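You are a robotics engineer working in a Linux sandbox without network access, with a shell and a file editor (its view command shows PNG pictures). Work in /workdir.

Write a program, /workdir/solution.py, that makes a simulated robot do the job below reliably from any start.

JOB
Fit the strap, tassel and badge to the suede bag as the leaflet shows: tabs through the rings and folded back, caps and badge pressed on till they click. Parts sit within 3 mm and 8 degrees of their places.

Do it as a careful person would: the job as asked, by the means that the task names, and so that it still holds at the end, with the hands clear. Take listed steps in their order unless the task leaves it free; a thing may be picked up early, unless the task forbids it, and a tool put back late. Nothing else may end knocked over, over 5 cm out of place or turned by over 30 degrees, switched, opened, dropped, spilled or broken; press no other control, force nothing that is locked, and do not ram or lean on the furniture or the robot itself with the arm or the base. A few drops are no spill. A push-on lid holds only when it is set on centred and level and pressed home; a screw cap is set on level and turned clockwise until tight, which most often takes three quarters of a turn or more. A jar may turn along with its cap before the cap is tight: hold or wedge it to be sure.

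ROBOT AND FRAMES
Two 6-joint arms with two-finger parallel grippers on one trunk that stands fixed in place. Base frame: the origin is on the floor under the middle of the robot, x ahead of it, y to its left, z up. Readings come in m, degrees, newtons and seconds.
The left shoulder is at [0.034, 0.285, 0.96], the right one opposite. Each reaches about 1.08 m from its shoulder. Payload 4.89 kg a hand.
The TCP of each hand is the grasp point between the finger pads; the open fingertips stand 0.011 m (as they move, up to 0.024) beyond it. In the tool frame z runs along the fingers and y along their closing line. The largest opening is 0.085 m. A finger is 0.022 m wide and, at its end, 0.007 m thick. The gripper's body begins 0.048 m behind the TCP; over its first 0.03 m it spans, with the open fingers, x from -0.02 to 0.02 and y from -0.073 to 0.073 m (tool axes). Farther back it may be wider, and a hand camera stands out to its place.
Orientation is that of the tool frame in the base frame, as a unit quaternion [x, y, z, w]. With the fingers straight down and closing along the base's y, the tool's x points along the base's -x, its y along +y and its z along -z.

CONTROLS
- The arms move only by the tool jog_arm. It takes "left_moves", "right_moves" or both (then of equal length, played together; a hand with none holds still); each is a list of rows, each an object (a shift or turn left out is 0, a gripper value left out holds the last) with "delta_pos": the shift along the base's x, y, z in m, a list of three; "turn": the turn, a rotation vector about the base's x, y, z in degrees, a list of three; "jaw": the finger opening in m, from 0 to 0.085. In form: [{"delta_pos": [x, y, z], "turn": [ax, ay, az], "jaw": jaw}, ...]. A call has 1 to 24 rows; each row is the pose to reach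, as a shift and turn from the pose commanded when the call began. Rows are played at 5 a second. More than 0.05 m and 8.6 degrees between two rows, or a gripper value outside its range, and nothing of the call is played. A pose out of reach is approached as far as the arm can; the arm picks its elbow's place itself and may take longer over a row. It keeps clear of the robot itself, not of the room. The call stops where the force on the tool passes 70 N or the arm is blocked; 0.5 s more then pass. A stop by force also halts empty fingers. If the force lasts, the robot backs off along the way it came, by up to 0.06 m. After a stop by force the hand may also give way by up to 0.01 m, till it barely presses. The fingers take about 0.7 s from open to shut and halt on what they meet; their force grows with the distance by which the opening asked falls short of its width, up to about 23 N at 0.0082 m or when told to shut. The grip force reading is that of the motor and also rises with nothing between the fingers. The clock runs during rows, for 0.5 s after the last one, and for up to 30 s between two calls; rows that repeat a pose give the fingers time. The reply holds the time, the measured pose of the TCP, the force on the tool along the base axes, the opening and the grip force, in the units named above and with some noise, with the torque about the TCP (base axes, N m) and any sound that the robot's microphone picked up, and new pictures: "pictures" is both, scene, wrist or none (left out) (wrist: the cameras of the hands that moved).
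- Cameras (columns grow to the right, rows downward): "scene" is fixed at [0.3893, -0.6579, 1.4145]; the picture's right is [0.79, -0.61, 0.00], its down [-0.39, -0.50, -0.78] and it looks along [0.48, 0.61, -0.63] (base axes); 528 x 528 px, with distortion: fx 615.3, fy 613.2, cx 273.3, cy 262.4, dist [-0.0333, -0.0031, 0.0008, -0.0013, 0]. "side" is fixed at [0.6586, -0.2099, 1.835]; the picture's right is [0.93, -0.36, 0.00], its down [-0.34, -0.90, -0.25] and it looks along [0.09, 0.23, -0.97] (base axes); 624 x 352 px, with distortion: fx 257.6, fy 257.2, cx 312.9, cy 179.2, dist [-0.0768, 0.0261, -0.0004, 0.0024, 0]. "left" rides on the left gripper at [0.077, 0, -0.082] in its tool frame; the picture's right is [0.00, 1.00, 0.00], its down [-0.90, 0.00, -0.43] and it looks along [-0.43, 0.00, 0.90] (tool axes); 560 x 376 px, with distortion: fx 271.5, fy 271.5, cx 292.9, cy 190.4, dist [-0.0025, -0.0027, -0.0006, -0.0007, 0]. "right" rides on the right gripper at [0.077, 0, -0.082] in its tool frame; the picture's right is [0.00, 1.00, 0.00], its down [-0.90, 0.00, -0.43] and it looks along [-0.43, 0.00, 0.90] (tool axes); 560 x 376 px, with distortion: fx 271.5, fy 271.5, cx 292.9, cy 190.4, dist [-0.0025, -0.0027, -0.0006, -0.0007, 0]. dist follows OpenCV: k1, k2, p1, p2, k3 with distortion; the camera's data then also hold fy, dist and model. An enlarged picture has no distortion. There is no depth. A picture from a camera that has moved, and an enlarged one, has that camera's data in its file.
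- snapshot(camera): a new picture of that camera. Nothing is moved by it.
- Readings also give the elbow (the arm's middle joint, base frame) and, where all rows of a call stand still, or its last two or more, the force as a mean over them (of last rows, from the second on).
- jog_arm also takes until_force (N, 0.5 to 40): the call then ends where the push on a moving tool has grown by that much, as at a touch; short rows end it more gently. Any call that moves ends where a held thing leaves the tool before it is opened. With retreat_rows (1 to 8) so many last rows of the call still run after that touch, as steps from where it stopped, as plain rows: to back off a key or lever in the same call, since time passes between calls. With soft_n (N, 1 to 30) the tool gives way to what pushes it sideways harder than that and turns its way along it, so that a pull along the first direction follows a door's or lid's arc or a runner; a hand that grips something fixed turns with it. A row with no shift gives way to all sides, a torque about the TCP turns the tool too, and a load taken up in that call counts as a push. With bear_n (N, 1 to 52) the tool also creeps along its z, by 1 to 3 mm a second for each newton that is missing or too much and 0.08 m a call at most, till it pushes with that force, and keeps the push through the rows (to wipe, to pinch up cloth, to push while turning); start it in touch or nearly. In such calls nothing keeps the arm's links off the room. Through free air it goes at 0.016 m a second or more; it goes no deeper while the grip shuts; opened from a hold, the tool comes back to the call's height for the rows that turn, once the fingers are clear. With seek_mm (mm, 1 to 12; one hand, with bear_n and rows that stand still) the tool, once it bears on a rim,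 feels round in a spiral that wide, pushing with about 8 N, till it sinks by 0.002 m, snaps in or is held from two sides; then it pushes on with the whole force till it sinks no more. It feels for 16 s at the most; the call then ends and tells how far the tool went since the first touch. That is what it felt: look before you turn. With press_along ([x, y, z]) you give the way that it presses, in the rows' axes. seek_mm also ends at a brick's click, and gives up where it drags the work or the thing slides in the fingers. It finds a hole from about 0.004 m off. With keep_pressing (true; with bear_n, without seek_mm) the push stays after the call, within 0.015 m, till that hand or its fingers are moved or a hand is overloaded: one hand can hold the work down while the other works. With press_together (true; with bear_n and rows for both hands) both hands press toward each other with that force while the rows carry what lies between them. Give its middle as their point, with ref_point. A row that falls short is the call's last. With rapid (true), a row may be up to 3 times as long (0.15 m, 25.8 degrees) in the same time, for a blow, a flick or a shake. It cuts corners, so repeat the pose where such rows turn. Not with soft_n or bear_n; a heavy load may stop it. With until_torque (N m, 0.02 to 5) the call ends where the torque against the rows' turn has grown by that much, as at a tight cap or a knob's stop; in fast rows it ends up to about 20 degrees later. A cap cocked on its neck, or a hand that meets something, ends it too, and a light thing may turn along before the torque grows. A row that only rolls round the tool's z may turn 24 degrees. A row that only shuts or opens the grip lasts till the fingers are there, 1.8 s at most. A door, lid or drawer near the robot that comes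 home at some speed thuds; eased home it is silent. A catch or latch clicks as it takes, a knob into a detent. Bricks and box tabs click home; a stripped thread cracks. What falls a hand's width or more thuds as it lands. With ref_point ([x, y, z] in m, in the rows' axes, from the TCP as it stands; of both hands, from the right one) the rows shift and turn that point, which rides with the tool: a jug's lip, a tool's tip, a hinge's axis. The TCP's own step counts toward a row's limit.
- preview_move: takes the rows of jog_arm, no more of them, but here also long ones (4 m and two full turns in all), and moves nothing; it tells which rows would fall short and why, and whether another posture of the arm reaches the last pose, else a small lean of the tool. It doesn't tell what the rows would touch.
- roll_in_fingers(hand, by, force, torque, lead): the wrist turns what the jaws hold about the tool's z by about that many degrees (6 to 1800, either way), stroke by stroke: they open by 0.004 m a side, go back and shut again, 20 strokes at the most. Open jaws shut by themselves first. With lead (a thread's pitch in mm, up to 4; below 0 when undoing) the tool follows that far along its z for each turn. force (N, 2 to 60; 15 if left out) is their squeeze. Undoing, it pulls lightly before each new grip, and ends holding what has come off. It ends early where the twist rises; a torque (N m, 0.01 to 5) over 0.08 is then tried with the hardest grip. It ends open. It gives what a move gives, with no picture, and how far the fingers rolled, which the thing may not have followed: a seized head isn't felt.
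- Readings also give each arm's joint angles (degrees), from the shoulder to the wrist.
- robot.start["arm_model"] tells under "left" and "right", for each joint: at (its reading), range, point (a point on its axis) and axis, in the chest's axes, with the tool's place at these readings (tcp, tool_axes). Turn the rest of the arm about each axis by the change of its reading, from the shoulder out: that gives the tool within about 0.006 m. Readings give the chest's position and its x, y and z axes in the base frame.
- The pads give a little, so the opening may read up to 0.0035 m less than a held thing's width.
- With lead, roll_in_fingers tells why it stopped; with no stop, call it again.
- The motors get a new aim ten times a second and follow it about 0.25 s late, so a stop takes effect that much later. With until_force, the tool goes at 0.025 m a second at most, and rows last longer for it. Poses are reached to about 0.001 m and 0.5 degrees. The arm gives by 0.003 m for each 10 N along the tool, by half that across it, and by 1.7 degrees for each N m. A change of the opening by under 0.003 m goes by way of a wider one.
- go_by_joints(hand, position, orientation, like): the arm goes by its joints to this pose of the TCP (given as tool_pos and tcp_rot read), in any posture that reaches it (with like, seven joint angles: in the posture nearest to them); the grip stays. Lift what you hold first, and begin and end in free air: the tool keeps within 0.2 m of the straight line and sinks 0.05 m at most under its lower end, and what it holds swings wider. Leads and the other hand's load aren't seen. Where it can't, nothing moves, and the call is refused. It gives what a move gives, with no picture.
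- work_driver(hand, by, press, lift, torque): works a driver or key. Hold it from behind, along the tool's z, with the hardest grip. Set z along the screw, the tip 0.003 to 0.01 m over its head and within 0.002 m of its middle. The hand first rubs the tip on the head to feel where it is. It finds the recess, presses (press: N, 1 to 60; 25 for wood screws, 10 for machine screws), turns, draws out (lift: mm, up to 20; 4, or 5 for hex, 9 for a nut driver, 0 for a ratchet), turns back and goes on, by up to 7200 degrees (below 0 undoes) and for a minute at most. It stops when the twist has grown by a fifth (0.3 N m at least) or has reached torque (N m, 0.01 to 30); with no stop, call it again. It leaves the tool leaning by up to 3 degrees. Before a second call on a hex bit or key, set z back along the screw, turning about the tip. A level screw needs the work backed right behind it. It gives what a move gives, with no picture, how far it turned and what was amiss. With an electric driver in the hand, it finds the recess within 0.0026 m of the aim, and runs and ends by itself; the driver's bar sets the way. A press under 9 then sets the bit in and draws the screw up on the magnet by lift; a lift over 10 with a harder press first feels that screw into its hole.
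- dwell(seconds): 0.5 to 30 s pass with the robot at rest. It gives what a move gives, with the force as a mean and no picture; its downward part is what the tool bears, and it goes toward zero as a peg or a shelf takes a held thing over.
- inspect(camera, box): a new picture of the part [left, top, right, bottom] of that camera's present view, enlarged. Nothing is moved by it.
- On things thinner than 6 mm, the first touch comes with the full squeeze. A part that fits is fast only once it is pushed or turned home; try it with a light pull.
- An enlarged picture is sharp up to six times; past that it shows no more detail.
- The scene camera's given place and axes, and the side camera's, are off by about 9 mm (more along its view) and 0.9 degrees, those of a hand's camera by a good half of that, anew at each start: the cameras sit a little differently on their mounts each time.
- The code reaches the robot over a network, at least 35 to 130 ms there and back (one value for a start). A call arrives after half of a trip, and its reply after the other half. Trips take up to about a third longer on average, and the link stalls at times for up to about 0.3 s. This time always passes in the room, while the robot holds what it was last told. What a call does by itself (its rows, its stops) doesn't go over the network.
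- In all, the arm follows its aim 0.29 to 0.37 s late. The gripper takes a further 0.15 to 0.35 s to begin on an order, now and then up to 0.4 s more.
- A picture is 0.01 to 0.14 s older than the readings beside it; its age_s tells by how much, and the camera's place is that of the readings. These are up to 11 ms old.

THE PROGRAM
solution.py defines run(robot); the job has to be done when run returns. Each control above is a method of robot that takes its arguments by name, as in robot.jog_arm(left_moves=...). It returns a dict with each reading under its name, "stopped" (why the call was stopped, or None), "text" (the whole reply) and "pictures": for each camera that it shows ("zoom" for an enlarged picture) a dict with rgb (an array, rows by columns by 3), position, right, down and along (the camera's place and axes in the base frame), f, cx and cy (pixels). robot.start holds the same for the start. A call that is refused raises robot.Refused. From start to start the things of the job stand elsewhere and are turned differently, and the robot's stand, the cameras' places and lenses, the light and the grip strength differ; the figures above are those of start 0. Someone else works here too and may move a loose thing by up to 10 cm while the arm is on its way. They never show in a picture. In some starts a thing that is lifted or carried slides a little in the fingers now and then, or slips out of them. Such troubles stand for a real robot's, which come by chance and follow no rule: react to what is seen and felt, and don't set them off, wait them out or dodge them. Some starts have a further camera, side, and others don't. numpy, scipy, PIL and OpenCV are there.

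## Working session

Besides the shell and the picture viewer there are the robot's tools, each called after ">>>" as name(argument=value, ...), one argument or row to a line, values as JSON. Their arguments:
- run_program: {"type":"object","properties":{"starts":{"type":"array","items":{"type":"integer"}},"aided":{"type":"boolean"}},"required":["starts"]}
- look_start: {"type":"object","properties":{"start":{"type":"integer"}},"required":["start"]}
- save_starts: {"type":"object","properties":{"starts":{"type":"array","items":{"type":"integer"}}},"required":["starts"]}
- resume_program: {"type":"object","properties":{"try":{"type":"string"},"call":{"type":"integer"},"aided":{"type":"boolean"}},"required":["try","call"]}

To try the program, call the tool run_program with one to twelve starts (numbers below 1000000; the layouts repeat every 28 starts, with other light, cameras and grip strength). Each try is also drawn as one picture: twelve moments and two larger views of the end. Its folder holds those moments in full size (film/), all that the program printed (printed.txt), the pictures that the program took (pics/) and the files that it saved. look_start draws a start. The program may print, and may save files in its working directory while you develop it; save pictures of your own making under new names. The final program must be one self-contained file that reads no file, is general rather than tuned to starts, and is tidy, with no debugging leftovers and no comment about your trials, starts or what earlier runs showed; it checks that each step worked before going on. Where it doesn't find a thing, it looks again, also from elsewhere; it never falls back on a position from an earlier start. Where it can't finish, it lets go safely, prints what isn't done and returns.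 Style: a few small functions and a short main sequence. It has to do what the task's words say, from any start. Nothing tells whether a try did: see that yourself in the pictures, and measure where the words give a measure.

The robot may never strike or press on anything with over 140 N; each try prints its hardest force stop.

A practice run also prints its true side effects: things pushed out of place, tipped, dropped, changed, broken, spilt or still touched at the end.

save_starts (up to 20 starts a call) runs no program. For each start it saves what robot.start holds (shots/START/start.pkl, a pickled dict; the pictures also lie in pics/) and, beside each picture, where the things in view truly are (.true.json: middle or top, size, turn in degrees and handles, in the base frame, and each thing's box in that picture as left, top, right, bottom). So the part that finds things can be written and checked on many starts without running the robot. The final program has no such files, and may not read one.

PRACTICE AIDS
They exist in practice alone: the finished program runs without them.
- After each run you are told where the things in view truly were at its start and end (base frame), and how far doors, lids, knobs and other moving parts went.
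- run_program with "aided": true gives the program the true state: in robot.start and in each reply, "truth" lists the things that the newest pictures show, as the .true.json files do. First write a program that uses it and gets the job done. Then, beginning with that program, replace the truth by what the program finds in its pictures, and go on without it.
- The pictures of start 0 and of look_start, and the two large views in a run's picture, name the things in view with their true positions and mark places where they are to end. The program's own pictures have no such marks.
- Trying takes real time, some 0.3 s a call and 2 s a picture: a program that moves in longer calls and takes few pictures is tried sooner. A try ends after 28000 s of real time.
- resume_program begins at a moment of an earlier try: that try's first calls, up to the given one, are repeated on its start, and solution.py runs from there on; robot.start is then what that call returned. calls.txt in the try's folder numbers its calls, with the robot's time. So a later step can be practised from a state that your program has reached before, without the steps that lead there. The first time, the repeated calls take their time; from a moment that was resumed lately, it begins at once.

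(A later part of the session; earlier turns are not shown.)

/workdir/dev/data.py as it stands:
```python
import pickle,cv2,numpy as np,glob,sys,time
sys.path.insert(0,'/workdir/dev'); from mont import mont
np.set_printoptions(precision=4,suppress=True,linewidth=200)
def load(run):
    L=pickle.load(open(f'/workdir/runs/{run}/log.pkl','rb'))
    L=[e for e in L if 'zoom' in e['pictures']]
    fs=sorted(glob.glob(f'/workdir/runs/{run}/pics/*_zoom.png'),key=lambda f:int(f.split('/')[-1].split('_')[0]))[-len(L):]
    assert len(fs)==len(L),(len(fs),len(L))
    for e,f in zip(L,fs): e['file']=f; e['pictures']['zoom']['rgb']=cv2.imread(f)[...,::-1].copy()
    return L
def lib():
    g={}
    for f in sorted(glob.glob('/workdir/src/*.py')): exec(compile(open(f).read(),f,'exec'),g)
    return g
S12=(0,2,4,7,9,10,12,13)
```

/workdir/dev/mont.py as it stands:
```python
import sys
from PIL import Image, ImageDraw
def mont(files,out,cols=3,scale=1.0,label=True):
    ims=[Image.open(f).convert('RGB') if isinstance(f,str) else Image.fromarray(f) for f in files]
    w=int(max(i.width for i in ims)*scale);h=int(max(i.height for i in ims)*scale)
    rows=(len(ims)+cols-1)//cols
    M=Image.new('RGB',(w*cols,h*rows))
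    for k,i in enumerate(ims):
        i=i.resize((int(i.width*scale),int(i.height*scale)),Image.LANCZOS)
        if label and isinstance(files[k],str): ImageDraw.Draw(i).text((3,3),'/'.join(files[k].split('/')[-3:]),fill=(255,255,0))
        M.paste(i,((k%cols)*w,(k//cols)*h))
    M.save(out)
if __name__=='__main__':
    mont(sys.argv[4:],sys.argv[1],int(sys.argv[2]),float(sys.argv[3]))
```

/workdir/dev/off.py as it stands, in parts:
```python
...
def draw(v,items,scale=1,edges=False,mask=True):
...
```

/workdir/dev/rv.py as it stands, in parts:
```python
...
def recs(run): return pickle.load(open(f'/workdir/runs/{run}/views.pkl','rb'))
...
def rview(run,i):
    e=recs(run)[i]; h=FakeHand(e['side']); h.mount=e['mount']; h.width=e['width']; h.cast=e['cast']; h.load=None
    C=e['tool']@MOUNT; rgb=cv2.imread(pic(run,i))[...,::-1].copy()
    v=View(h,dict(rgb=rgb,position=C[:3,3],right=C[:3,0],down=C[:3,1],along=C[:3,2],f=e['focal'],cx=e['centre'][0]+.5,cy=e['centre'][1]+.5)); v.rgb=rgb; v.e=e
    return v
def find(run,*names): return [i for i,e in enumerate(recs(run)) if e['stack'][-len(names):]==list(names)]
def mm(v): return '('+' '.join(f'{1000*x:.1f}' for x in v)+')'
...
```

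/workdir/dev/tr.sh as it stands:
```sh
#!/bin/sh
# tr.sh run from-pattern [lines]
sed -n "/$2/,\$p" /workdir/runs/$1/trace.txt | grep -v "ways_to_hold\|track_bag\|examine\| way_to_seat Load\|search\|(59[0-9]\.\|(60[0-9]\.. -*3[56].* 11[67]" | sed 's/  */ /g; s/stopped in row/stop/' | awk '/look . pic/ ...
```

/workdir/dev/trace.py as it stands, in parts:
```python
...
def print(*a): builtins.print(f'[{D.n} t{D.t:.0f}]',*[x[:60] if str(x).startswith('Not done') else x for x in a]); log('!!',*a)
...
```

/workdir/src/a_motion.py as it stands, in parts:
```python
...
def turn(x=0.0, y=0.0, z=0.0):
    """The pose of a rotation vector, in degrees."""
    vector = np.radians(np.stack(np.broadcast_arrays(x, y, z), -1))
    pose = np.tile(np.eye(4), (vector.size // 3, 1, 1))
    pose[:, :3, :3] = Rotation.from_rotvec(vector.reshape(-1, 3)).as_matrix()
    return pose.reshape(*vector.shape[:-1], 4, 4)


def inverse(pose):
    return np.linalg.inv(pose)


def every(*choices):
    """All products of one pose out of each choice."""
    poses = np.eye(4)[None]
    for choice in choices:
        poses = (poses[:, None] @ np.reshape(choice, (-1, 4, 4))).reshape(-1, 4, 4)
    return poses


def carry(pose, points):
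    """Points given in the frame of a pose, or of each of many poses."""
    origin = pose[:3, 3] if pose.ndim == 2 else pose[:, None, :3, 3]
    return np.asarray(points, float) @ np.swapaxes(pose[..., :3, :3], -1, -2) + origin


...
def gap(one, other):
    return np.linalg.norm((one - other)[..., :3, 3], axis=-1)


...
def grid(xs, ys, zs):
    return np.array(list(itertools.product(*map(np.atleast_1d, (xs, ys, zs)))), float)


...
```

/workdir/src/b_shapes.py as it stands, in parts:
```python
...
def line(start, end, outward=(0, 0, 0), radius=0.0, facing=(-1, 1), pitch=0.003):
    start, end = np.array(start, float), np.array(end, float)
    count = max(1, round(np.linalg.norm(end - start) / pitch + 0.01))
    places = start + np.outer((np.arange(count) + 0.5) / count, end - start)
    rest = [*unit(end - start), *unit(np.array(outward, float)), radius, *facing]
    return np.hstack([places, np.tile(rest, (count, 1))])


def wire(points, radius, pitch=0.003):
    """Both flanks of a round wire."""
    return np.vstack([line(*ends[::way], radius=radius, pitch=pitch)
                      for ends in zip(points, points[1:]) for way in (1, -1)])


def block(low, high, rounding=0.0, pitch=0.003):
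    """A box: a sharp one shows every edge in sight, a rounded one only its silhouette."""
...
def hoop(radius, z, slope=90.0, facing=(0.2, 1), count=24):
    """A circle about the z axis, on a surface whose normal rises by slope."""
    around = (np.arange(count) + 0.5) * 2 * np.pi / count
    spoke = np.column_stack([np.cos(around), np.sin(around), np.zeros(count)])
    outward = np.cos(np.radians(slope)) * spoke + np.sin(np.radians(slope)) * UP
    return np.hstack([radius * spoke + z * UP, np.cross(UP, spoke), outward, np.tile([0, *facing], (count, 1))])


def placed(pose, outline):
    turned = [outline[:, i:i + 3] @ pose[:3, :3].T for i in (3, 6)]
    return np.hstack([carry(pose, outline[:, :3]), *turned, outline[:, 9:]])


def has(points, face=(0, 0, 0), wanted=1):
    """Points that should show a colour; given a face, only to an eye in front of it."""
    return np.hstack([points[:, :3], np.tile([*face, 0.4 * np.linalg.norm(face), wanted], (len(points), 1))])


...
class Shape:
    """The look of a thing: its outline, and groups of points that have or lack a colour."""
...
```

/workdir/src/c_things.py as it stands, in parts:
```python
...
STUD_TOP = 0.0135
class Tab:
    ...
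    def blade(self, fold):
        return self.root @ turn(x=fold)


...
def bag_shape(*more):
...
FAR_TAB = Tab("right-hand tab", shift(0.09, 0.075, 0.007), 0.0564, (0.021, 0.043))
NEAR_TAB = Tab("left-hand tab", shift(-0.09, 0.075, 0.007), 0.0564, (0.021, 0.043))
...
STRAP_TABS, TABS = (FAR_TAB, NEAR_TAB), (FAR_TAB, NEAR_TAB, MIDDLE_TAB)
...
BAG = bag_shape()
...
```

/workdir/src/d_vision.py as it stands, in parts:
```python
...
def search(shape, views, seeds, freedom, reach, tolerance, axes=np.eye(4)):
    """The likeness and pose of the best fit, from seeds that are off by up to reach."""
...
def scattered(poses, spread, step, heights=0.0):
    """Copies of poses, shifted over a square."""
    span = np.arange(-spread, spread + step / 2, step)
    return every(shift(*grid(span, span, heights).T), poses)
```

```bash
cd /workdir && cat dev/rv.py; ls runs | tail -30; sh dev/tr.sh 018_start13 "press on the cap 1" 70
```

```text
# replay the views of a traced run
import sys; sys.path.insert(0,'/workdir/dev')
from off import *
from mont import mont
import functools, glob
np.set_printoptions(precision=4,suppress=True,linewidth=200)
@functools.lru_cache(None)
def recs(run): return pickle.load(open(f'/workdir/runs/{run}/views.pkl','rb'))
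def pic(run,i): return sorted(glob.glob(f'/workdir/runs/{run}/pics/*_zoom.png'),key=lambda f:int(f.split('/')[-1].split('_')[0]))[-len(recs(run)):][i]
def rview(run,i):
    e=recs(run)[i]; h=FakeHand(e['side']); h.mount=e['mount']; h.width=e['width']; h.cast=e['cast']; h.load=None
    C=e['tool']@MOUNT; rgb=cv2.imread(pic(run,i))[...,::-1].copy()
    v=View(h,dict(rgb=rgb,position=C[:3,3],right=C[:3,0],down=C[:3,1],along=C[:3,2],f=e['focal'],cx=e['centre'][0]+.5,cy=e['centre'][1]+.5)); v.rgb=rgb; v.e=e
    return v
def find(run,*names): return [i for i,e in enumerate(recs(run)) if e['stack'][-len(names):]==list(names)]
def mm(v): return '('+' '.join(f'{1000*x:.1f}' for x in v)+')'
def ps(P): return f'{mm(P[:3,3])}y{heading(P):.1f}t{tilt(P):.0f}'
if __name__=='__main__':
    # rv.py cols scale run:i,j run:k
    ims=[]
    for a in sys.argv[3:]:
        run,ii=a.split(':')
        ims+=[pic(run,int(i)) for i in ii.split(',')]
    mont(ims,'/workdir/v/a.png',int(sys.argv[1]),float(sys.argv[2]))
013_start3
013_start5
013_start8
014_start1
014_start13
014_start2
014_start3
014_start4
014_start7
014_start8
014_start9
015_start1
015_start4
015_start7
015_start8
015_start9
016_start1
016_start8
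017_start1
017_start4
017_start7
017_start8
018_start1
018_start12
018_start13
018_start4
018_start6
018_start7
018_start8
018_start9
51 t102 ===== press on the cap 1 of the right-hand tab
51 t102 > press_on cap 1 of the right-hand tab
p19 p20 54 t106 fit_lying 0.253 (618.6 -501.1 745.0)y-90.7t0 TRUE d(12.4 -68.9 -0.0)y-67.0t180
p21 55 t106 fit_lying 0.533 (843.9 -384.5 745.0)y-87.7t0 TRUE d(-0.9 -0.5 0.0)y152.0t0
p22 57 t110 fit_lying 0.560 (843.1 -384.9 745.0)y-98.0t0 TRUE d(-0.1 -0.1 -0.0)y152.0t0
57 t110 > take right (843.1 -384.9 745.0)y-98.0t0 Load[(0.0 0.0 20.1) z[-0. 0. -1.] x[ 0.3 -1. -0. ] w0.0136]
p23 64 t119 . r (842.8 -385.0 764.7) F [-0.4, -0.2, 0.0] w 0.014
p24 p25 68 t123 check_grip TRUE d(0.4 0.3 -0.4)y-159.0t1
71 t129 . r (842.3 -47.6 829.3) F [-1.0, 1.2, 12.5] w 0.014 heard: snap
73 t132 press_on TRUE cap (90.9 53.7 14.0)y-158t0
73 t132 ===== press on the cap 2 of the right-hand tab
73 t132 > press_on cap 2 of the right-hand tab
p26 p27 76 t136 fit_lying 0.264 (618.6 -501.2 745.0)y-269.4t0 TRUE d(12.4 -68.8 -0.0)y-67.0t180
p28 77 t136 fit_lying 0.538 (771.4 -665.0 745.0)y-142.7t0 TRUE d(-1.4 -0.0 0.0)y-9.0t0
p29 79 t141 fit_lying 0.583 (770.3 -664.9 745.0)y-223.4t0 TRUE d(-0.3 -0.1 -0.0)y-9.0t0
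79 t141 > take right (770.3 -664.9 745.0)y-223.4t0 Load[(1.4 1.4 20.1) z[-0. -0. -1.] x[ 0.7 0.7 -0. ] w0.0136]
p30 85 t149 . r (767.8 -665.0 764.8) F [-1.2, -0.2, -0.4] w 0.0133
p31 p32 89 t155 check_grip TRUE d(0.4 -0.1 -0.8)y74.0t0
94 t162 . r (839.4 -72.0 833.1) F [0.3, 0.4, 0.3] w 0.0133 stop 11 (right hand): F
96 t177 . r (840.9 -85.0 828.4) F [2.3, 1.5, 5.3] w 0.0133 the right tool went since the first touch: [0.0015, -0.0131, -0.0041]
98 t180 !! press on the cap 2 of the right-hand tab: the cap did not click
98 t180 > let_go 
p33 p34 103 t186 survey (752.8 -102.1 796.0)y0.5t0TRUE bag (0.3 4.1 -21.0)y-1t0
103 t186 > press_on cap 2 of the right-hand tab
p35 p36 106 t191 fit_lying 0.516 (914.9 -529.5 745.0)y-58.4t0 TRUE d(0.1 -0.5 -0.0)y-114.0t0
p37 108 t194 fit_lying 0.605 (914.9 -530.0 745.0)y-238.1t0 TRUE d(0.1 -0.0 -0.0)y-114.0t0
108 t194 > take right (914.9 -530.0 745.0)y-238.1t0 Load[(1.0 1.7 20.1) z[-0. -0. -1.] x[ 0.5 0.9 -0. ] w0.0136]
p38 114 t202 . r (912.5 -530.0 764.8) F [0.1, -0.3, 0.2] w 0.0136
p39 p40 118 t206 check_grip TRUE d(-0.2 -0.6 0.1)y-26.0t0
121 t212 . r (842.7 -72.4 829.1) F [0.8, -2.3, 12.8] w 0.0136 heard: snap
123 t215 press_on TRUE cap (90.6 31.5 14.0)y-25t0; cap (87.5 13.5 7.0)y13t85; cap (90.8 53.5 14.0)y-158t0
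123 t215 ===== press on the cap 1 of the left-hand tab
123 t215 > press_on cap 1 of the left-hand tab
p41 p42 126 t219 fit_lying 0.523 (632.4 -570.3 745.0)y-91.6t180 TRUE d(-1.4 0.3 0.0)y-67.0t180
p43 128 t223 fit_lying 0.735 (631.1 -570.3 745.0)y-180.5t180 TRUE d(-0.1 0.3 -0.0)y-67.0t180
p44 130 t226 fit_lying 0.690 (631.1 -570.3 745.0)y-93.0t180 TRUE d(-0.1 0.3 0.0)y-67.0t180
130 t226 way_to_seat 
130 t226 way_to_right Load[(0.0 13.7 -19.3) z[-0. -0.79 0.62] x[-0. -0.6 -0.8] w0.0136] (622.0 -668.0 753.0)y-93.0t90 
130 t226 > take right (631.1 -570.3 745.0)y-93.0t180 Load[(0.0 13.7 -19.3) z[-0. -0.79 0.62] x[-0. -0.6 -0.8] w0.0136]
p45 136 t236 . r (644.2 -571.5 764.4) F [0.4, 0.7, 0.7] w 0.0135
136 t236 > put_down right (622.0 -668.0 753.0)y-93.0t90
137 t242 TRUE d(-19.6 1.5 -13.1)y85.0t90
138 t242 TRUE d(-18.8 1.2 -13.6)y86.0t90
139 t244 TRUE d(-19.2 0.7 -13.0)y86.0t90
140 t245 TRUE d(-19.1 0.8 -13.7)y86.0t90
141 t246 TRUE d(-19.1 0.9 -19.8)y85.0t85
142 t248 TRUE d(-32.6 1.4 -40.9)y85.0t85
p46 p47 145 t250 fit_lying 0.162 (610.9 -492.8 747.0)y-218.3t86 TRUE d(138.1 39.8 7.0)y-9.0t0
p48 146 t250 fit_lying 0.344 (621.7 -667.6 747.0)y-183.4t86 TRUE d(0.3 -0.4 -0.0)y85.0t85
p49 p50 149 t253 fit_lying 0.370 (621.9 -667.6 747.0)y-182.5t86 TRUE d(0.1 -0.4 -0.0)y85.0t85
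p51 151 t257 fit_lying 0.350 (621.9 -667.7 747.0)y-182.2t86 TRUE d(0.1 -0.3 0.0)y85.0t85
151 t257 way_to_seat 
151 t257 way_to_right Load[(-19.4 0.0 7.4) z[ 0.95 0. -0.31] x[-0.3 0. -1. ] w0.0136] (622.0 -670.0 749.2)y-182.2t40 
151 t257 > take right (621.9 -667.7 747.0)y-182.2t86 Load[(-19.4 0.0 7.4) z[ 0.95 0. -0.31] x[-0.3 0. -1. ] w0.0136]
p52 160 t270 . r (615.9 -667.3 766.6) F [0.8, 0.7, 0.5] w 0.0137
160 t270 > put_down right (622.0 -670.0 749.2)y-182.2t40
161 t272 TRUE d(-9.2 0.7 -17.9)y66.0t41
162 t273 TRUE d(-9.5 0.6 -18.0)y66.0t41
163 t274 TRUE d(-9.5 0.8 -18.1)y66.0t41
164 t276 TRUE d(-5.0 -0.1 -22.0)y62.0t0
165 t277 TRUE d(-16.8 0.7 -44.3)y62.0t0
p53 p54 168 t279 fit_lying 0.499 (626.9 -669.3 745.0)y-220.8t0 TRUE d(0.1 -0.7 0.0)y62.0t0
p55 170 t281 fit_lying 0.465 (626.6 -669.4 745.0)y54.1t0 TRUE d(0.4 -0.6 0.0)y62.0t0
170 t281 > take right (626.6 -669.4 745.0)y54.1t0 Load[(0.0 0.0 20.1) z[-0. 0. -1.] x[ 0.5 -0.9 -0. ] w0.0136]
p56 179 t292 . r (626.7 -669.3 764.3) F [-0.1, 0.3, 0.1] w 0.0137
p57 p58 183 t298 check_grip TRUE d(-0.1 -0.4 -0.3)y128.0t0
188 t306 . r (662.5 -49.0 828.7) F [-0.6, -0.6, 0.9] w 0.0137 heard: snap stop 11 (right hand): F
190 t308 press_on TRUE cap (90.6 30.7 14.0)y-26t0; cap (87.4 12.7 7.0)y12t85; cap (90.8 52.7 14.0)y-159t0; cap (-89.2 53.3 14.0)y127t0
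190 t308 ===== press on the cap 2 of the left-hand tab
190 t308 > press_on cap 2 of the left-hand tab
```

```bash
cd /workdir && python dev/rv.py 2 1.5 018_start13:31,32,57,58
```

```text
(no output)
```

View /workdir/v/a.png

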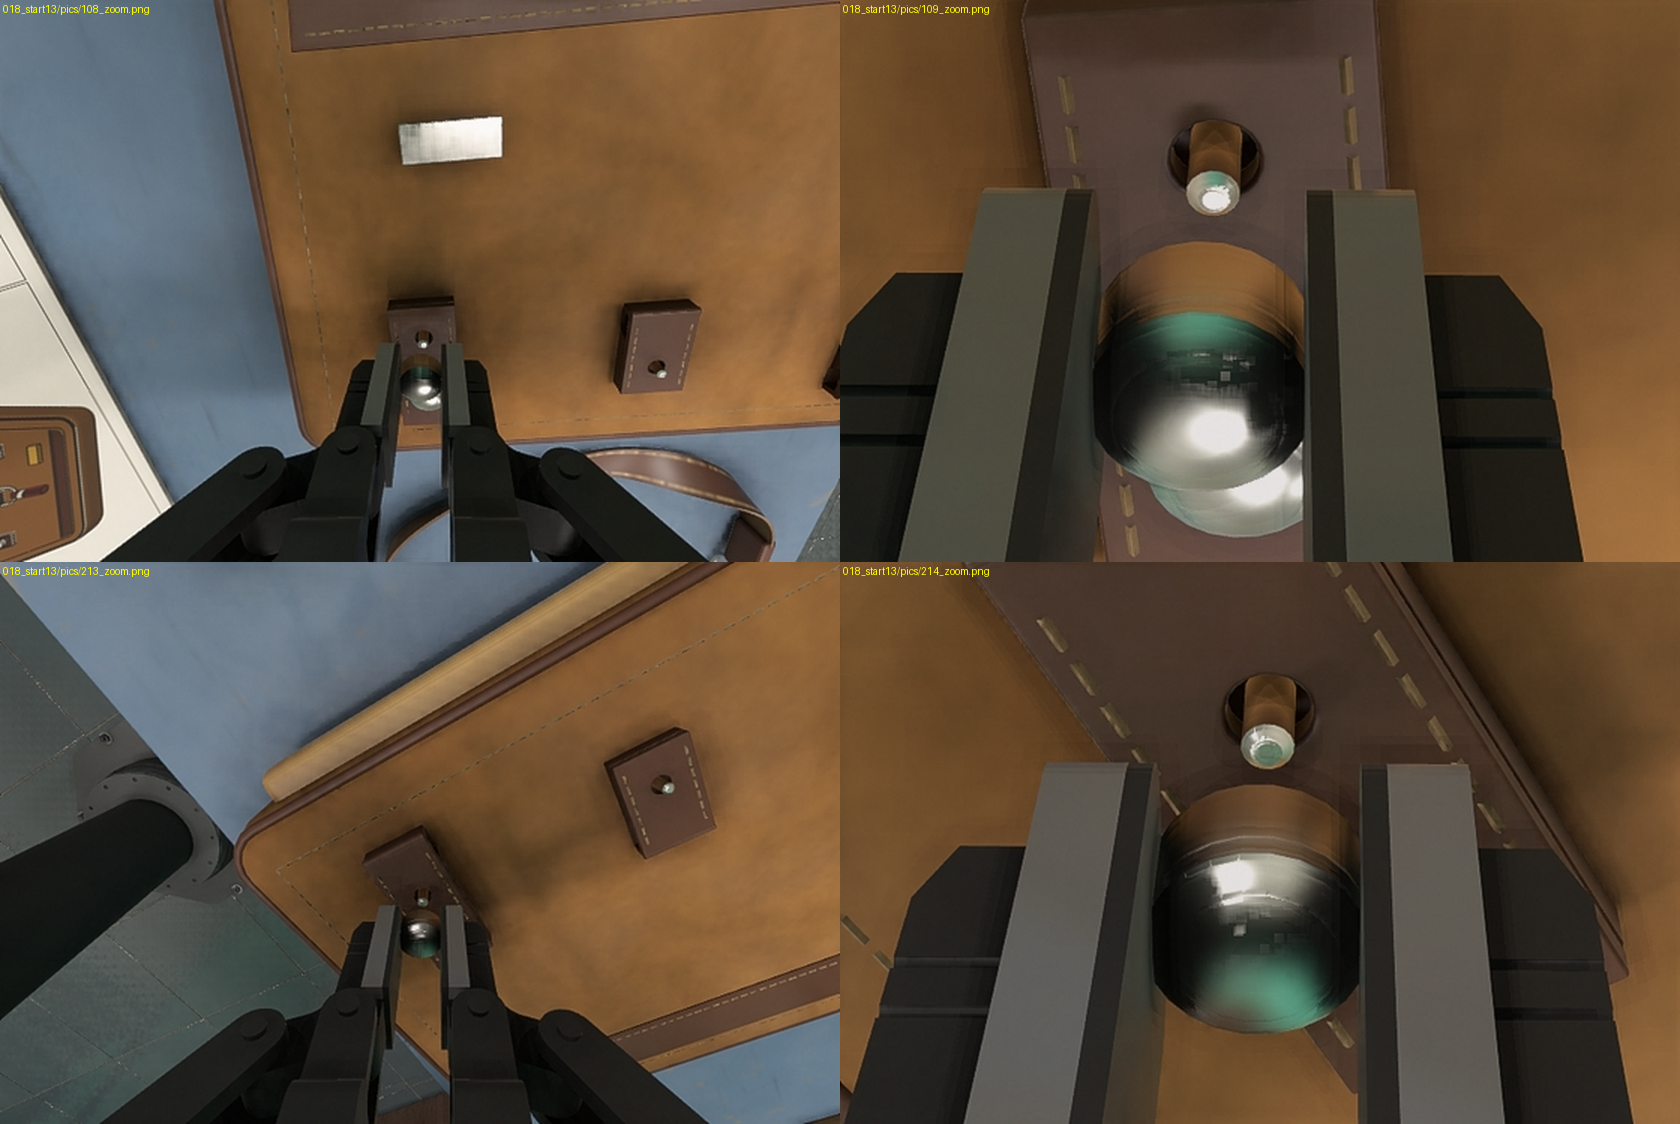

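```bash
cd /workdir && cat dev/off.py && cat > /tmp/a1.py <<'E'
from rv import *
def stud_shape(tab,k):
    stud=tab.studs[k]
    pin=np.vstack([hoop(0.0017, STUD_TOP - 0.0012, 45, (-0.7, 1), 24), wire([(0, 0, 0.0085), (0, 0, 0.012)], 0.00175, 0.0005)])
    return Shape(placed(tab.blade(90),tab.shape.outline),placed(stud,pin),probes=[("leather",has(carry(stud,grid([-.007,.007],[-.005,.005],.008))))])
ims=[]
for run,i,tab,k in (('018_start13',32,FAR_TAB,1),('018_start13',58,NEAR_TAB,0),('018_start13',25,FAR_TAB,0),('018_start13',40,FAR_TAB,1)):
    v=rview(run,i); S=stud_shape(tab,k); B=v.e['bag']
    sc,P=search(S,[v],scattered(B,0.006,0.0015),(0.01,0.01,0,0,0,0.01),0.001,0.00015)
    print(sc,mm((P-B)[:3,3]))
    im=draw(v,S,P) 
    ims.append(im)
mont(ims,'/workdir/v/a.png',2,1.5)
E
cd dev && python /tmp/a1.py 2>&1 | tail; cat mont.py
```

```text
# offline helpers
from data import *
globals().update(lib())
SIDES={'left':1,'right':-1}
class FakeHand:
    def __init__(s,side): s.side=side; s.offset=np.eye(4); s.mount=MOUNT.copy(); s.width=0.085; s.cast=np.zeros(2)
def mkview(e,hands):
    side=e['args']['camera']; h=hands[side]; h.width=e[side+'_width']; v=View(h,e['pictures']['zoom']); v.rgb=e['pictures']['zoom']['rgb']; v.e=e; return v
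def tpose(t): return shift(*t['centre'])@turn(z=t['yaw'])
def things(e,n): return [t for t in e['truth'] if n in t['name']]
def tbag(e): return at_height(tpose(things(e,'bag')[0])@shift(y=-0.005),0)
def draw(v,items,scale=1,edges=False,mask=True):
    im=cv2.resize(v.rgb,None,fx=scale,fy=scale,interpolation=cv2.INTER_CUBIC)
    if mask:
        m=cv2.resize(np.uint8(v.clear),None,fx=scale,fy=scale,interpolation=0); im[cv2.morphologyEx(m,cv2.MORPH_GRADIENT,np.ones((2,2)))>0]=(0,255,255)
    if edges:
        for p in v.places[:-1]: im[int((p[1]+.5)*scale),int((p[0]+.5)*scale)]=(255,255,0)
    for shape,pose in items:
        rim,shown,pl,wt,miss=v.match(shape,pose[None])
        for p,m in zip(v.pixels(rim[0][shown[0]]),miss[0][shown[0]]):
            cv2.circle(im,(int(((p[0]+.5)*scale-.5)*16),int(((p[1]+.5)*scale-.5)*16)),14,(0,255,0) if m<0.0003 else (255,0,255),-1,cv2.LINE_AA,4)
    return im
def ortho(v,F,x,y,z,res):
    X,Y=np.meshgrid(np.arange(x[0],x[1],res),np.arange(y[1],y[0],-res)); p=v.project(carry(F,np.dstack([X,Y,X*0+z]))).astype(np.float32)
    return cv2.remap(v.rgb,p[...,0],p[...,1],cv2.INTER_CUBIC)
def hands(run,cal=True):
    H={k:FakeHand(k) for k in SIDES}; L=[e for e in pickle.load(open(f'/workdir/runs/{run}/log.pkl','rb')) if 'zoom' in e['pictures']]
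    for k,h in H.items():
        d=[e[k+'_tool_pos']-(camera_pose(e['pictures']['zoom'])@inverse(MOUNT))[:3,3] for e in L if e['args']['camera']==k]
        if d: h.offset=shift(*np.median(d,0))
        if cal: h.mount=pickle.load(open('/workdir/dev/cal.pkl','rb'))[run][k]
    return H
Traceback (most recent call last):
  File "/tmp/a1.py", line 1, in <module>
    from rv import *
ModuleNotFoundError: No module named 'rv'
import sys
from PIL import Image, ImageDraw
def mont(files,out,cols=3,scale=1.0,label=True):
    ims=[Image.open(f).convert('RGB') if isinstance(f,str) else Image.fromarray(f) for f in files]
    w=int(max(i.width for i in ims)*scale);h=int(max(i.height for i in ims)*scale)
    rows=(len(ims)+cols-1)//cols
    M=Image.new('RGB',(w*cols,h*rows))
    for k,i in enumerate(ims):
        i=i.resize((int(i.width*scale),int(i.height*scale)),Image.LANCZOS)
        if label and isinstance(files[k],str): ImageDraw.Draw(i).text((3,3),'/'.join(files[k].split('/')[-3:]),fill=(255,255,0))
        M.paste(i,((k%cols)*w,(k//cols)*h))
    M.save(out)
if __name__=='__main__':
    mont(sys.argv[4:],sys.argv[1],int(sys.argv[2]),float(sys.argv[3]))
```

```bash
cd /workdir/dev && export PYTHONPATH=/workdir/dev && sed -i 's/draw(v,S,P) /draw(v,[(S,P)],2)/; s/,2,1.5)/,2,0.8)/' /tmp/a1.py && python /tmp/a1.py 2>&1 | tail
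```

```text
Traceback (most recent call last):
  File "/tmp/a1.py", line 1, in <module>
    from rv import *
  File "/workdir/dev/rv.py", line 3, in <module>
    from off import *
  File "/workdir/dev/off.py", line 2, in <module>
    from data import *
  File "/workdir/dev/data.py", line 1, in <module>
    import pickle,cv2,numpy as np,glob,sys,time
ModuleNotFoundError: No module named 'cv2'
```

```bash
cd /workdir/dev && echo $PYTHONPATH; cp /tmp/a1.py a1.py && python a1.py 2>&1 | tail
```

```text
0.43095212513720277 (3.3 0.5 0.0)
0.3082178928983354 (-0.3 -0.7 0.0)
0.29981071747274013 (0.2 0.1 0.0)
0.38367232636699095 (-0.0 0.2 0.0)
```

View /workdir/v/a.png

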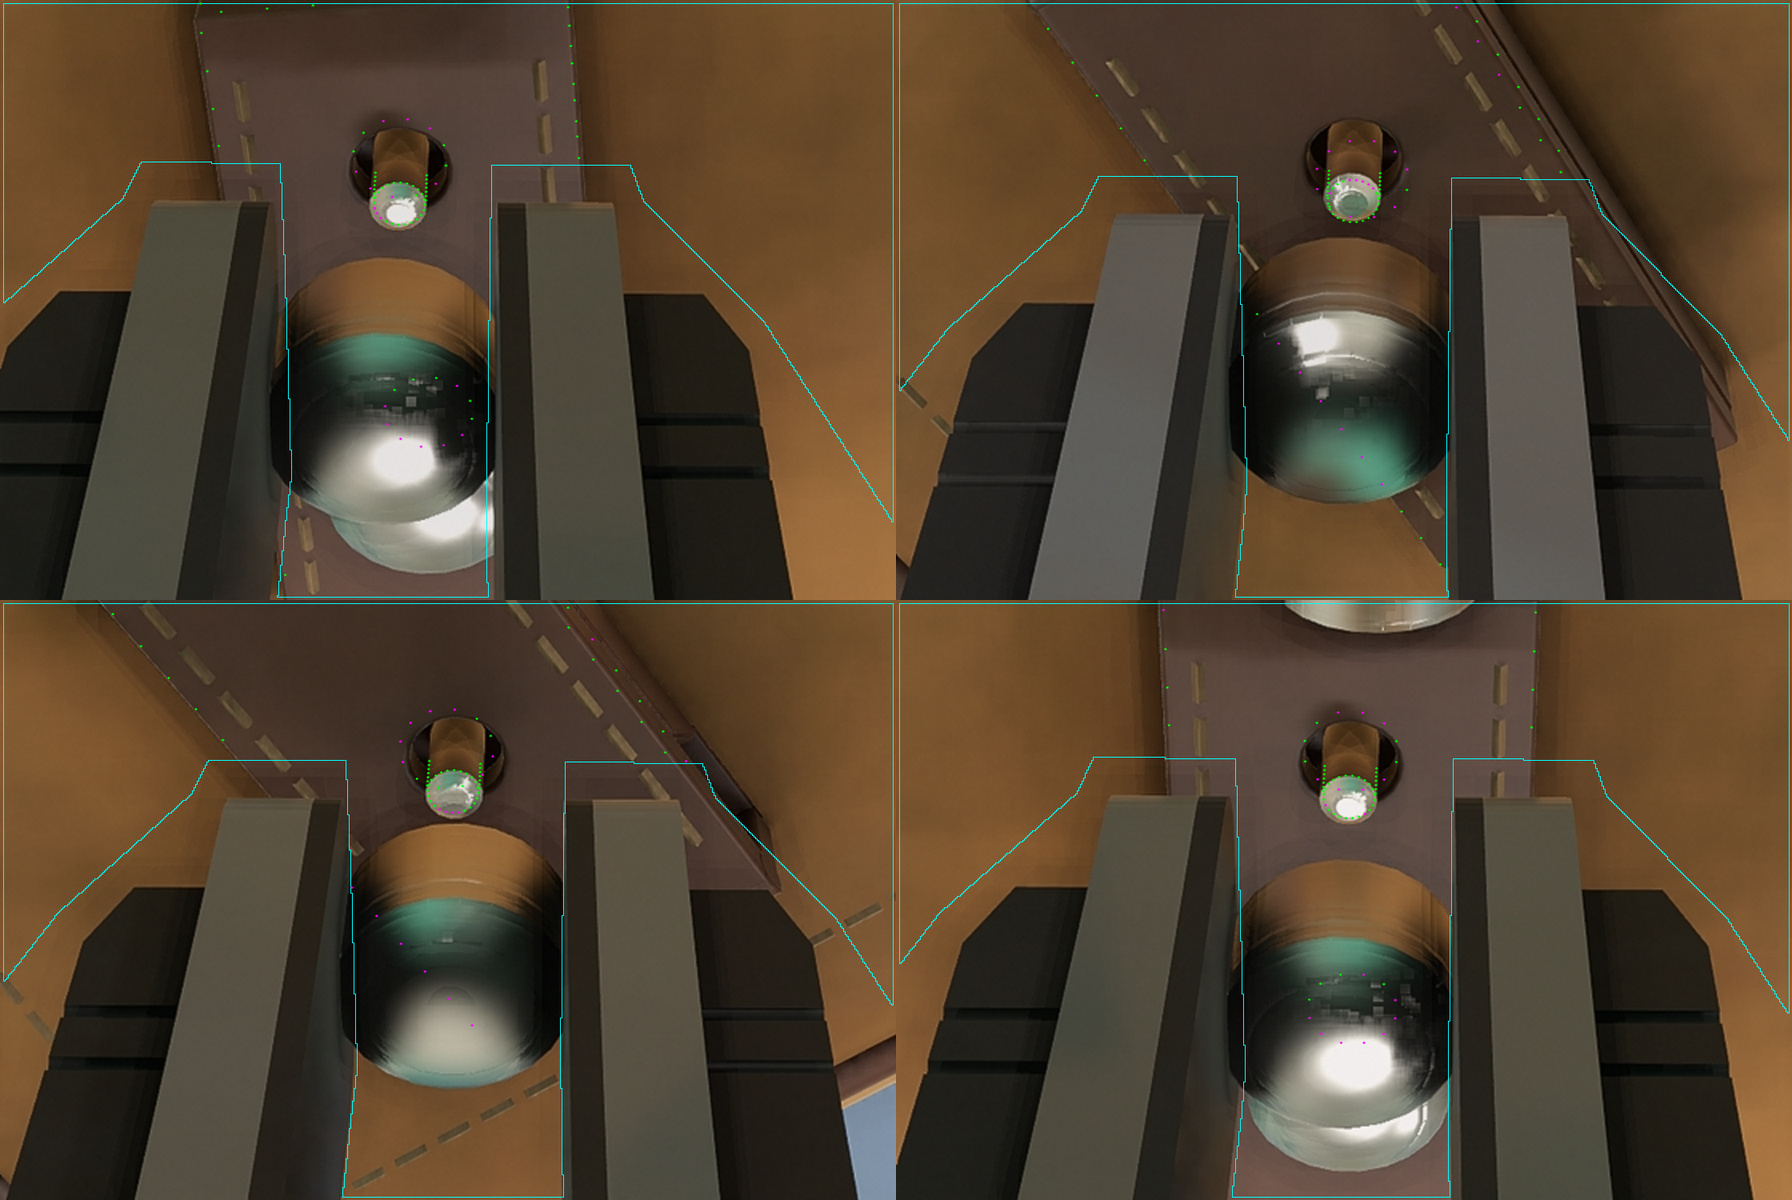

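```bash
cd /workdir/dev && cat > a1.py <<'E'
from rv import *
def mk(hr=0.0031,sr=0.00175,hz=0.0126):
  return Shape(hoop(hr,0.00835,count=30), hoop(sr,hz,count=20), wire([(0,0,0.0065),(0,0,0.012)],sr,0.0006),
           *(line((x,-0.011,0.00835),(x,0.011,0.00835),pitch=0.002) for x in (-0.0122,0.0122)),
           probes=[("leather",has(hoop(0.005,0.00835)))])
STUD=mk()
ims=[]; V=[]
for run in ['018_start1','018_start6','018_start12','018_start13','013_start5']:
  R=recs(run)
  for i in find(run,'press_on'):
    if R[i]['focal']<400 or R[i]['load'][0]!='cap': continue
    v=rview(run,i); B=v.e['bag']; cap=v.tool@inverse(v.e['load'][1])
    st=min((B@s for t in TABS for s in t.studs),key=lambda s:gap(s,cap))
    sc,P=search(STUD,[v],scattered(st,0.006,0.0015),(0.01,0.01,0,0,0,0),0.001,0.00015)
    sc2,P2=search(STUD,[v],P,(0.01,0.01,0.01,0,0,0),0.0003,0.0001)
    print(run,i,f'{sc:.2f}',mm((P-st)[:3,3]),f'{sc2:.2f}',mm((P2-P)[:3,3]))
    if sc>0.4: V.append((v,P))
    if len(ims)<6 and i%3==0: ims.append(draw(v,[(STUD,P)],2)[:400,300:900])
for kw in [{}]+[{k:x} for k,xs in (('hr',(.003,.0032)),('sr',(.0017,.0018)),('hz',(.0122,.0124,.0128,.013))) for x in xs]:
    S=mk(**kw); print(kw,np.mean([search(S,[v],P,(0.01,0.01,0,0,0,0),0.0003,0.0001)[0] for v,P in V]).round(3))
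mont(ims,'/workdir/v/a.png',3,1)
E
python a1.py
```

```text
Traceback (most recent call last):
  File "/workdir/dev/a1.py", line 11, in <module>
    if R[i]['focal']<400 or R[i]['load'][0]!='cap': continue
                            ~~~~~~~~~~~~^^^
TypeError: 'NoneType' object is not subscriptable
```

```bash
cd /workdir/dev && sed -i "s/if R\[i\]\['focal'\]<400 or/if R[i]['focal']<400 or not R[i]['load'] or/" a1.py && python a1.py
```

```text
018_start1 25 0.44 (0.2 -0.0 0.0) 0.47 (-1.1 -1.3 2.5)
018_start1 31 0.42 (-0.1 -0.0 0.0) 0.42 (0.1 1.4 2.6)
018_start1 38 0.41 (0.0 -0.3 0.0) 0.34 (-0.3 -0.7 1.2)
018_start1 49 0.33 (-0.1 0.1 0.0) 0.36 (-0.6 1.8 3.2)
018_start1 68 0.44 (0.1 -0.0 0.0) 0.52 (0.3 -2.3 3.9)
018_start6 24 0.39 (-0.1 0.1 0.0) 0.34 (-0.3 -0.8 1.4)
018_start6 31 0.45 (-0.2 -0.0 0.0) 0.37 (-0.0 -0.4 0.6)
018_start6 55 0.16 (1.6 4.6 0.0) 0.15 (0.0 0.3 0.5)
018_start6 70 0.12 (-0.1 -6.3 0.0) 0.11 (-0.0 -0.3 0.5)
018_start6 86 0.16 (0.4 5.2 0.0) 0.16 (-0.3 0.5 1.0)
018_start12 32 0.47 (0.4 0.1 0.0) 0.43 (-0.4 -0.3 0.6)
018_start12 38 0.45 (0.3 0.3 0.0) 0.40 (-0.4 -0.6 0.9)
018_start12 45 0.50 (0.0 -0.1 0.0) 0.48 (-0.6 -1.1 2.0)
018_start12 58 0.48 (0.5 3.9 0.0) 0.41 (-0.1 -0.3 0.5)
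018_start12 78 0.09 (4.3 -5.2 0.0) 0.08 (0.3 5.1 -7.8)
018_start13 25 0.47 (-0.0 -0.0 0.0) 0.41 (-0.7 -1.2 2.3)
018_start13 32 0.50 (3.4 0.3 0.0) 0.42 (-0.1 -0.5 0.8)
018_start13 40 0.46 (-0.0 0.0 0.0) 0.38 (-0.0 -0.3 0.5)
018_start13 58 0.42 (0.0 -0.0 0.0) 0.37 (0.3 0.7 1.3)
018_start13 65 0.48 (0.0 -0.0 0.0) 0.39 (0.0 -0.1 0.2)
018_start13 86 0.48 (0.0 0.1 0.0) 0.40 (-0.0 0.0 -0.1)
013_start5 38 0.38 (0.2 0.2 0.0) 0.34 (0.2 0.5 1.3)
013_start5 51 0.43 (-0.0 0.4 0.0) 0.38 (0.0 -0.3 0.4)
013_start5 57 0.46 (-0.1 -0.2 0.0) 0.42 (-0.0 -1.1 1.6)
013_start5 63 0.47 (0.1 -0.1 0.0) 0.40 (-0.0 -0.2 0.4)
013_start5 76 0.36 (0.6 0.0 0.0) 0.32 (-0.2 0.6 1.2)
{} 0.375
{'hr': 0.003} 0.352
{'hr': 0.0032} 0.38
{'sr': 0.0017} 0.357
{'sr': 0.0018} 0.402
{'hz': 0.0122} 0.334
{'hz': 0.0124} 0.356
{'hz': 0.0128} 0.376
{'hz': 0.013} 0.363
```

View /workdir/v/a.png

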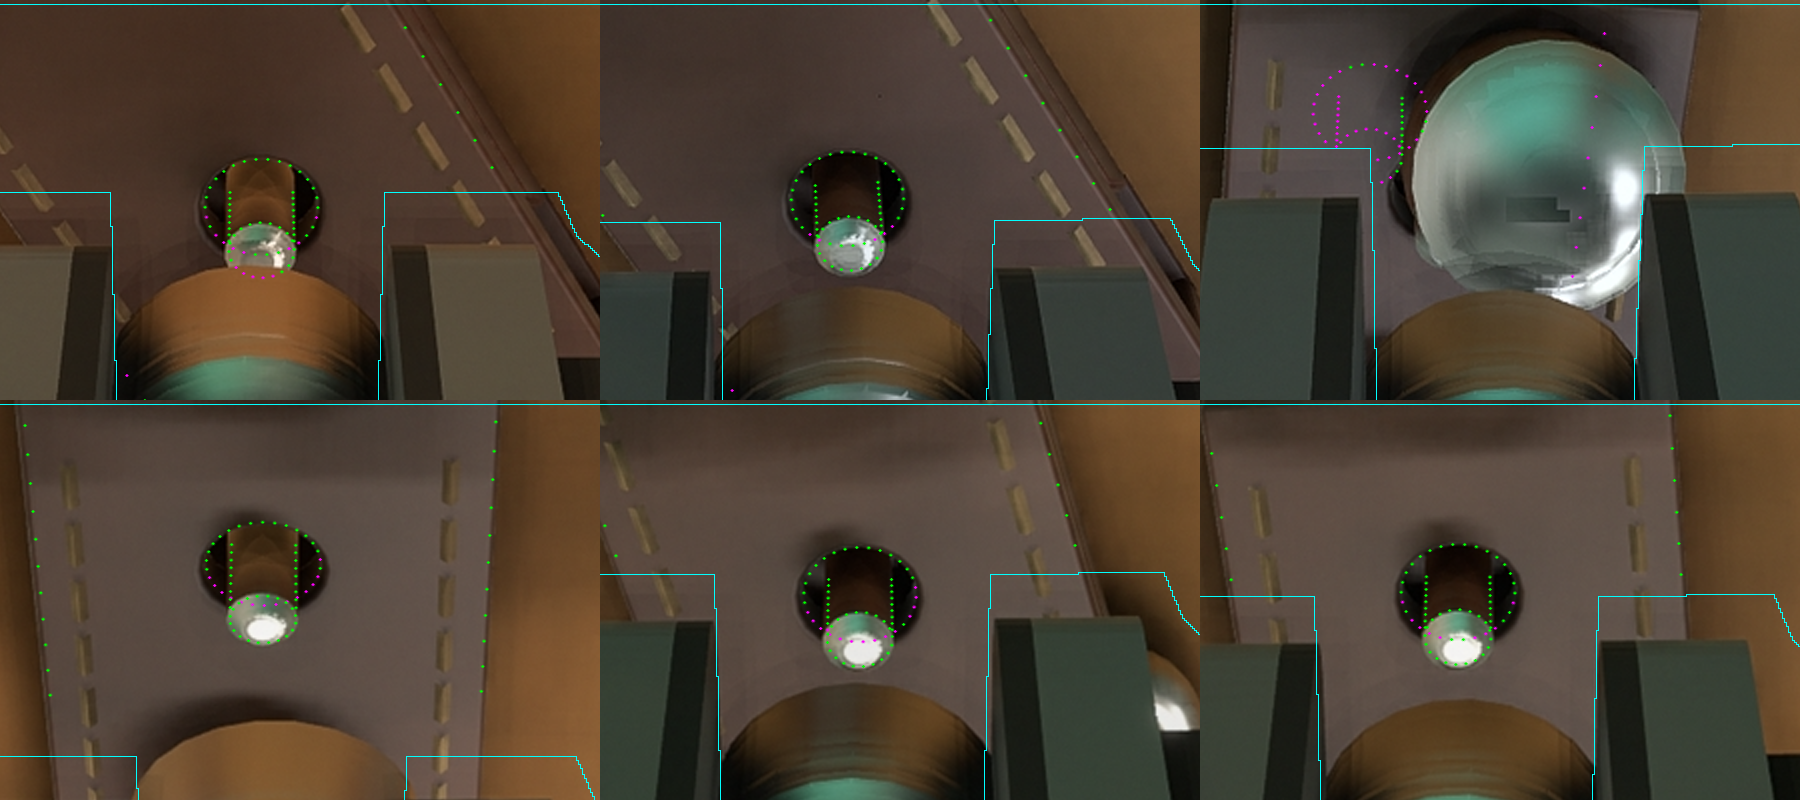

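```bash
cd /workdir && sh dev/tr.sh 018_start6 "press on the cap 2" 22; grep -n "search" runs/018_start6/trace.txt | sed -n 14,24p
```

```text
70 t134 ===== press on the cap 2 of the right-hand tab
70 t134 > press_on cap 2 of the right-hand tab
p25 p26 73 t138 fit_lying 0.230 (726.2 -581.8 756.0)y-127.4t86 TRUE d(80.8 141.8 -2.0)y-160.0t0
p27 74 t138 fit_lying 0.641 (808.2 -440.4 754.0)y83.0t0 TRUE d(-1.2 0.4 0.0)y-160.0t0
p28 76 t143 fit_lying 0.638 (807.2 -440.2 754.0)y-140.8t0 TRUE d(-0.2 0.2 -0.0)y-160.0t0
76 t143 > take right (807.2 -440.2 754.0)y-140.8t0 Load[(2.0 0.0 20.1) z[-0. 0. -1.] x[ 1. -0. -0.] w0.0136]
p29 82 t152 . r (805.4 -440.9 773.6) F [0.5, -1.0, 0.4] w 0.0141
p30 p31 86 t156 check_grip TRUE d(0.7 0.7 -1.1)y-111.0t0
91 t164 . r (852.8 -55.2 829.0) F [0.0, 0.0, 0.9] w 0.0136 stop 12 (right hand): F
93 t173 . r (854.4 -53.0 829.0) F [-0.6, -0.9, 5.0] w 0.0136 the right tool went since the first touch: [0.0015, 0.0019, 0.0] stop 6 (right hand): it sank and bears again, or is held from two sides; the command
94 t174 . r (854.1 -53.4 827.9) F [-0.2, -0.4, 0.3] w 0.0233 heard: snap
95 t175 !! press on the cap 2 of the right-hand tab: the cap did not click
95 t175 > let_go 
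p32 p33 100 t182 survey (764.8 -85.5 796.0)y0.7t0TRUE bag (-0.8 4.5 -21.0)y0t0
100 t182 > press_on cap 2 of the right-hand tab
p34 p35 103 t186 fit_lying 0.433 (856.2 -383.1 747.0)y-78.1t86 TRUE d(-0.2 0.1 -0.0)y-166.0t85
p36 105 t188 fit_lying 0.437 (856.0 -383.4 747.0)y-78.8t86 TRUE d(-0.0 0.4 0.0)y-166.0t85
p37 107 t191 fit_lying 0.442 (856.1 -383.4 747.0)y-78.4t86 TRUE d(-0.1 0.4 0.0)y-166.0t85
107 t191 way_to_seat 
107 t191 way_to_right Load[(-19.4 -0.0 7.4) z[ 0.95 -0. -0.31] x[-0.3 -0. -1. ] w0.0136] (804.0 -374.0 749.2)y-78.4t40 
107 t191 > take right (856.1 -383.4 747.0)y-78.4t86 Load[(-19.4 -0.0 7.4) z[ 0.95 -0. -0.31] x[-0.3 -0. -1. ] w0.0136]
p38 115 t202 . r (857.8 -389.1 767.3) F [-0.3, 0.3, 0.5] w 0.0143
75:66 t126    search 0.55 (1.1 0.2 18.7)y-209.9t179
93:78 t146    search 0.59 (806.9 -440.1 754.0)y-141.1t0
96:85 t156    search 0.26 (763.3 -86.7 796.0)y0.4t0
99:86 t156    search 0.27 (-2.3 0.1 19.6)y-180.0t180
100:86 t156    search 0.40 (-0.5 0.2 17.2)y-179.8t179
124:109 t194    search 0.43 (856.3 -383.1 747.0)y-78.4t86
143:128 t216    search 0.55 (803.6 -368.7 745.0)y-182.4t0
165:148 t245    search 0.34 (832.3 -259.1 745.0)y-0.8t180
184:165 t270    search 0.56 (597.4 -319.4 745.0)y-2.3t0
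187:175 t283    search 0.36 (764.8 -85.8 796.0)y0.6t0
190:176 t283    search 0.44 (2.7 0.2 20.4)y-75.0t180
```

```bash
cd /workdir/dev && cat > a2.py <<'E'
from rv import *
import os
def flap(tab):
    o=[placed(tab.blade(90),block((-0.0122,-0.00135,0),(0.0122,0.00135,tab.length)))]
    return np.vstack(o)
def shape(folded):
    keep=[t.base for t in TABS]
    for t,f in zip(TABS,folded):
        if f: t.base=flap(t)
    S=bag_shape()
    for t,k in zip(TABS,keep): t.base=k
    return S
F=(0.01,0.01,0,0,0,3)
for run in ['018_start1','018_start6','018_start12','018_start13','013_start5','017_start4','017_start1','015_start9']:
  R=recs(run)
  for i,e in enumerate(R):
    if not e['stack']: continue
    k=e['stack'][-1]
    if not (k in('seat_error','lead_bag') or k=='thread' and e['load'] or k=='press_on' and e['load'] and e['focal']<400): continue
    v=rview(run,i); B=e['bag']
    a=search(BAG,[v],scattered(B,0.006,0.006),F,0.004,0.0004)
    t=time.time()
    b=search(BAG,[v],scattered(every(B,turn(z=[-1.5,0,1.5])),0.006,0.002),F,0.0015,0.0004); dt=time.time()-t
    tabs={t['name']:t['now'] for t in e['truth'] if 'now' in t}
    folded=[k=='press_on' and (run[:3]=='018' or j<2 or i>70) for j in range(3)]
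    c=search(shape(folded),[v],scattered(every(B,turn(z=[-1.5,0,1.5])),0.006,0.002),F,0.0015,0.0004)
    p=carry(inverse(b[1]),v.tool[:3,3])
    d=lambda f:f'{f[0]:.2f} {1000*np.linalg.norm(carry(f[1],p)-carry(c[1],p)):.1f}'
    if k=='press_on' or abs(a[0]-b[0])>0.02: print(run,i,k,d(a),'|',d(b),'|',d(c),'| prior',d((0,B)),f'{dt:.1f}s')
E
python a2.py
```

```text
018_start1 24 press_on 0.49 0.1 | 0.49 0.1 | 0.56 0.0 | prior 0.00 0.8 0.1s
018_start1 30 press_on 0.37 0.1 | 0.37 0.1 | 0.44 0.0 | prior 0.00 0.8 0.1s
018_start1 37 press_on 0.48 0.1 | 0.48 0.1 | 0.51 0.0 | prior 0.00 0.5 0.1s
018_start1 48 press_on 0.33 3.1 | 0.34 1.2 | 0.40 0.0 | prior 0.00 2.9 0.1s
018_start1 67 press_on 0.37 0.2 | 0.37 0.2 | 0.48 0.0 | prior 0.00 0.6 0.1s
018_start6 23 press_on 0.53 0.1 | 0.53 0.1 | 0.58 0.0 | prior 0.00 0.4 0.1s
018_start6 30 press_on 0.26 3.7 | 0.29 0.1 | 0.36 0.0 | prior 0.00 3.9 0.1s
018_start6 54 press_on 0.36 0.0 | 0.36 0.0 | 0.42 0.0 | prior 0.00 0.3 0.1s
018_start6 69 press_on 0.28 0.1 | 0.28 0.1 | 0.34 0.0 | prior 0.00 0.6 0.1s
018_start6 85 press_on 0.39 0.1 | 0.40 0.1 | 0.48 0.0 | prior 0.00 0.0 0.1s
018_start12 31 press_on 0.44 0.2 | 0.44 0.2 | 0.50 0.0 | prior 0.00 1.2 0.1s
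018_start12 37 press_on 0.48 0.2 | 0.49 0.1 | 0.55 0.0 | prior 0.00 0.2 0.1s
018_start12 44 press_on 0.43 0.4 | 0.43 0.3 | 0.52 0.0 | prior 0.00 1.5 0.2s
018_start12 57 press_on 0.31 0.1 | 0.32 1.5 | 0.39 0.0 | prior 0.00 3.9 0.1s
018_start12 77 press_on 0.26 0.7 | 0.35 0.2 | 0.46 0.0 | prior 0.00 2.9 0.1s
018_start13 24 press_on 0.55 0.1 | 0.55 0.1 | 0.62 0.0 | prior 0.00 0.4 0.1s
018_start13 31 press_on 0.36 0.0 | 0.36 0.0 | 0.40 0.0 | prior 0.00 3.3 0.1s
018_start13 39 press_on 0.36 0.1 | 0.36 0.1 | 0.41 0.0 | prior 0.00 0.3 0.1s
018_start13 57 press_on 0.50 0.2 | 0.50 0.2 | 0.55 0.0 | prior 0.00 0.9 0.1s
018_start13 64 press_on 0.26 3.9 | 0.35 0.1 | 0.44 0.0 | prior 0.00 4.2 0.1s
018_start13 85 press_on 0.40 0.0 | 0.40 0.0 | 0.48 0.0 | prior 0.00 0.3 0.1s
013_start5 37 press_on 0.43 0.1 | 0.43 0.1 | 0.49 0.0 | prior 0.00 1.4 0.1s
013_start5 50 press_on 0.38 0.0 | 0.38 0.0 | 0.40 0.0 | prior 0.00 1.0 0.1s
013_start5 56 press_on 0.48 0.2 | 0.48 0.2 | 0.50 0.0 | prior 0.00 1.6 0.1s
013_start5 62 press_on 0.45 0.1 | 0.45 0.1 | 0.46 0.0 | prior 0.00 0.4 0.1s
013_start5 75 press_on 0.32 0.1 | 0.32 0.1 | 0.43 0.0 | prior 0.00 0.6 0.1s
013_start5 90 press_on 0.45 0.0 | 0.45 0.0 | 0.51 0.0 | prior 0.00 2.8 0.1s
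013_start5 98 press_on 0.44 0.5 | 0.45 1.9 | 0.54 0.0 | prior 0.00 4.1 0.1s
```

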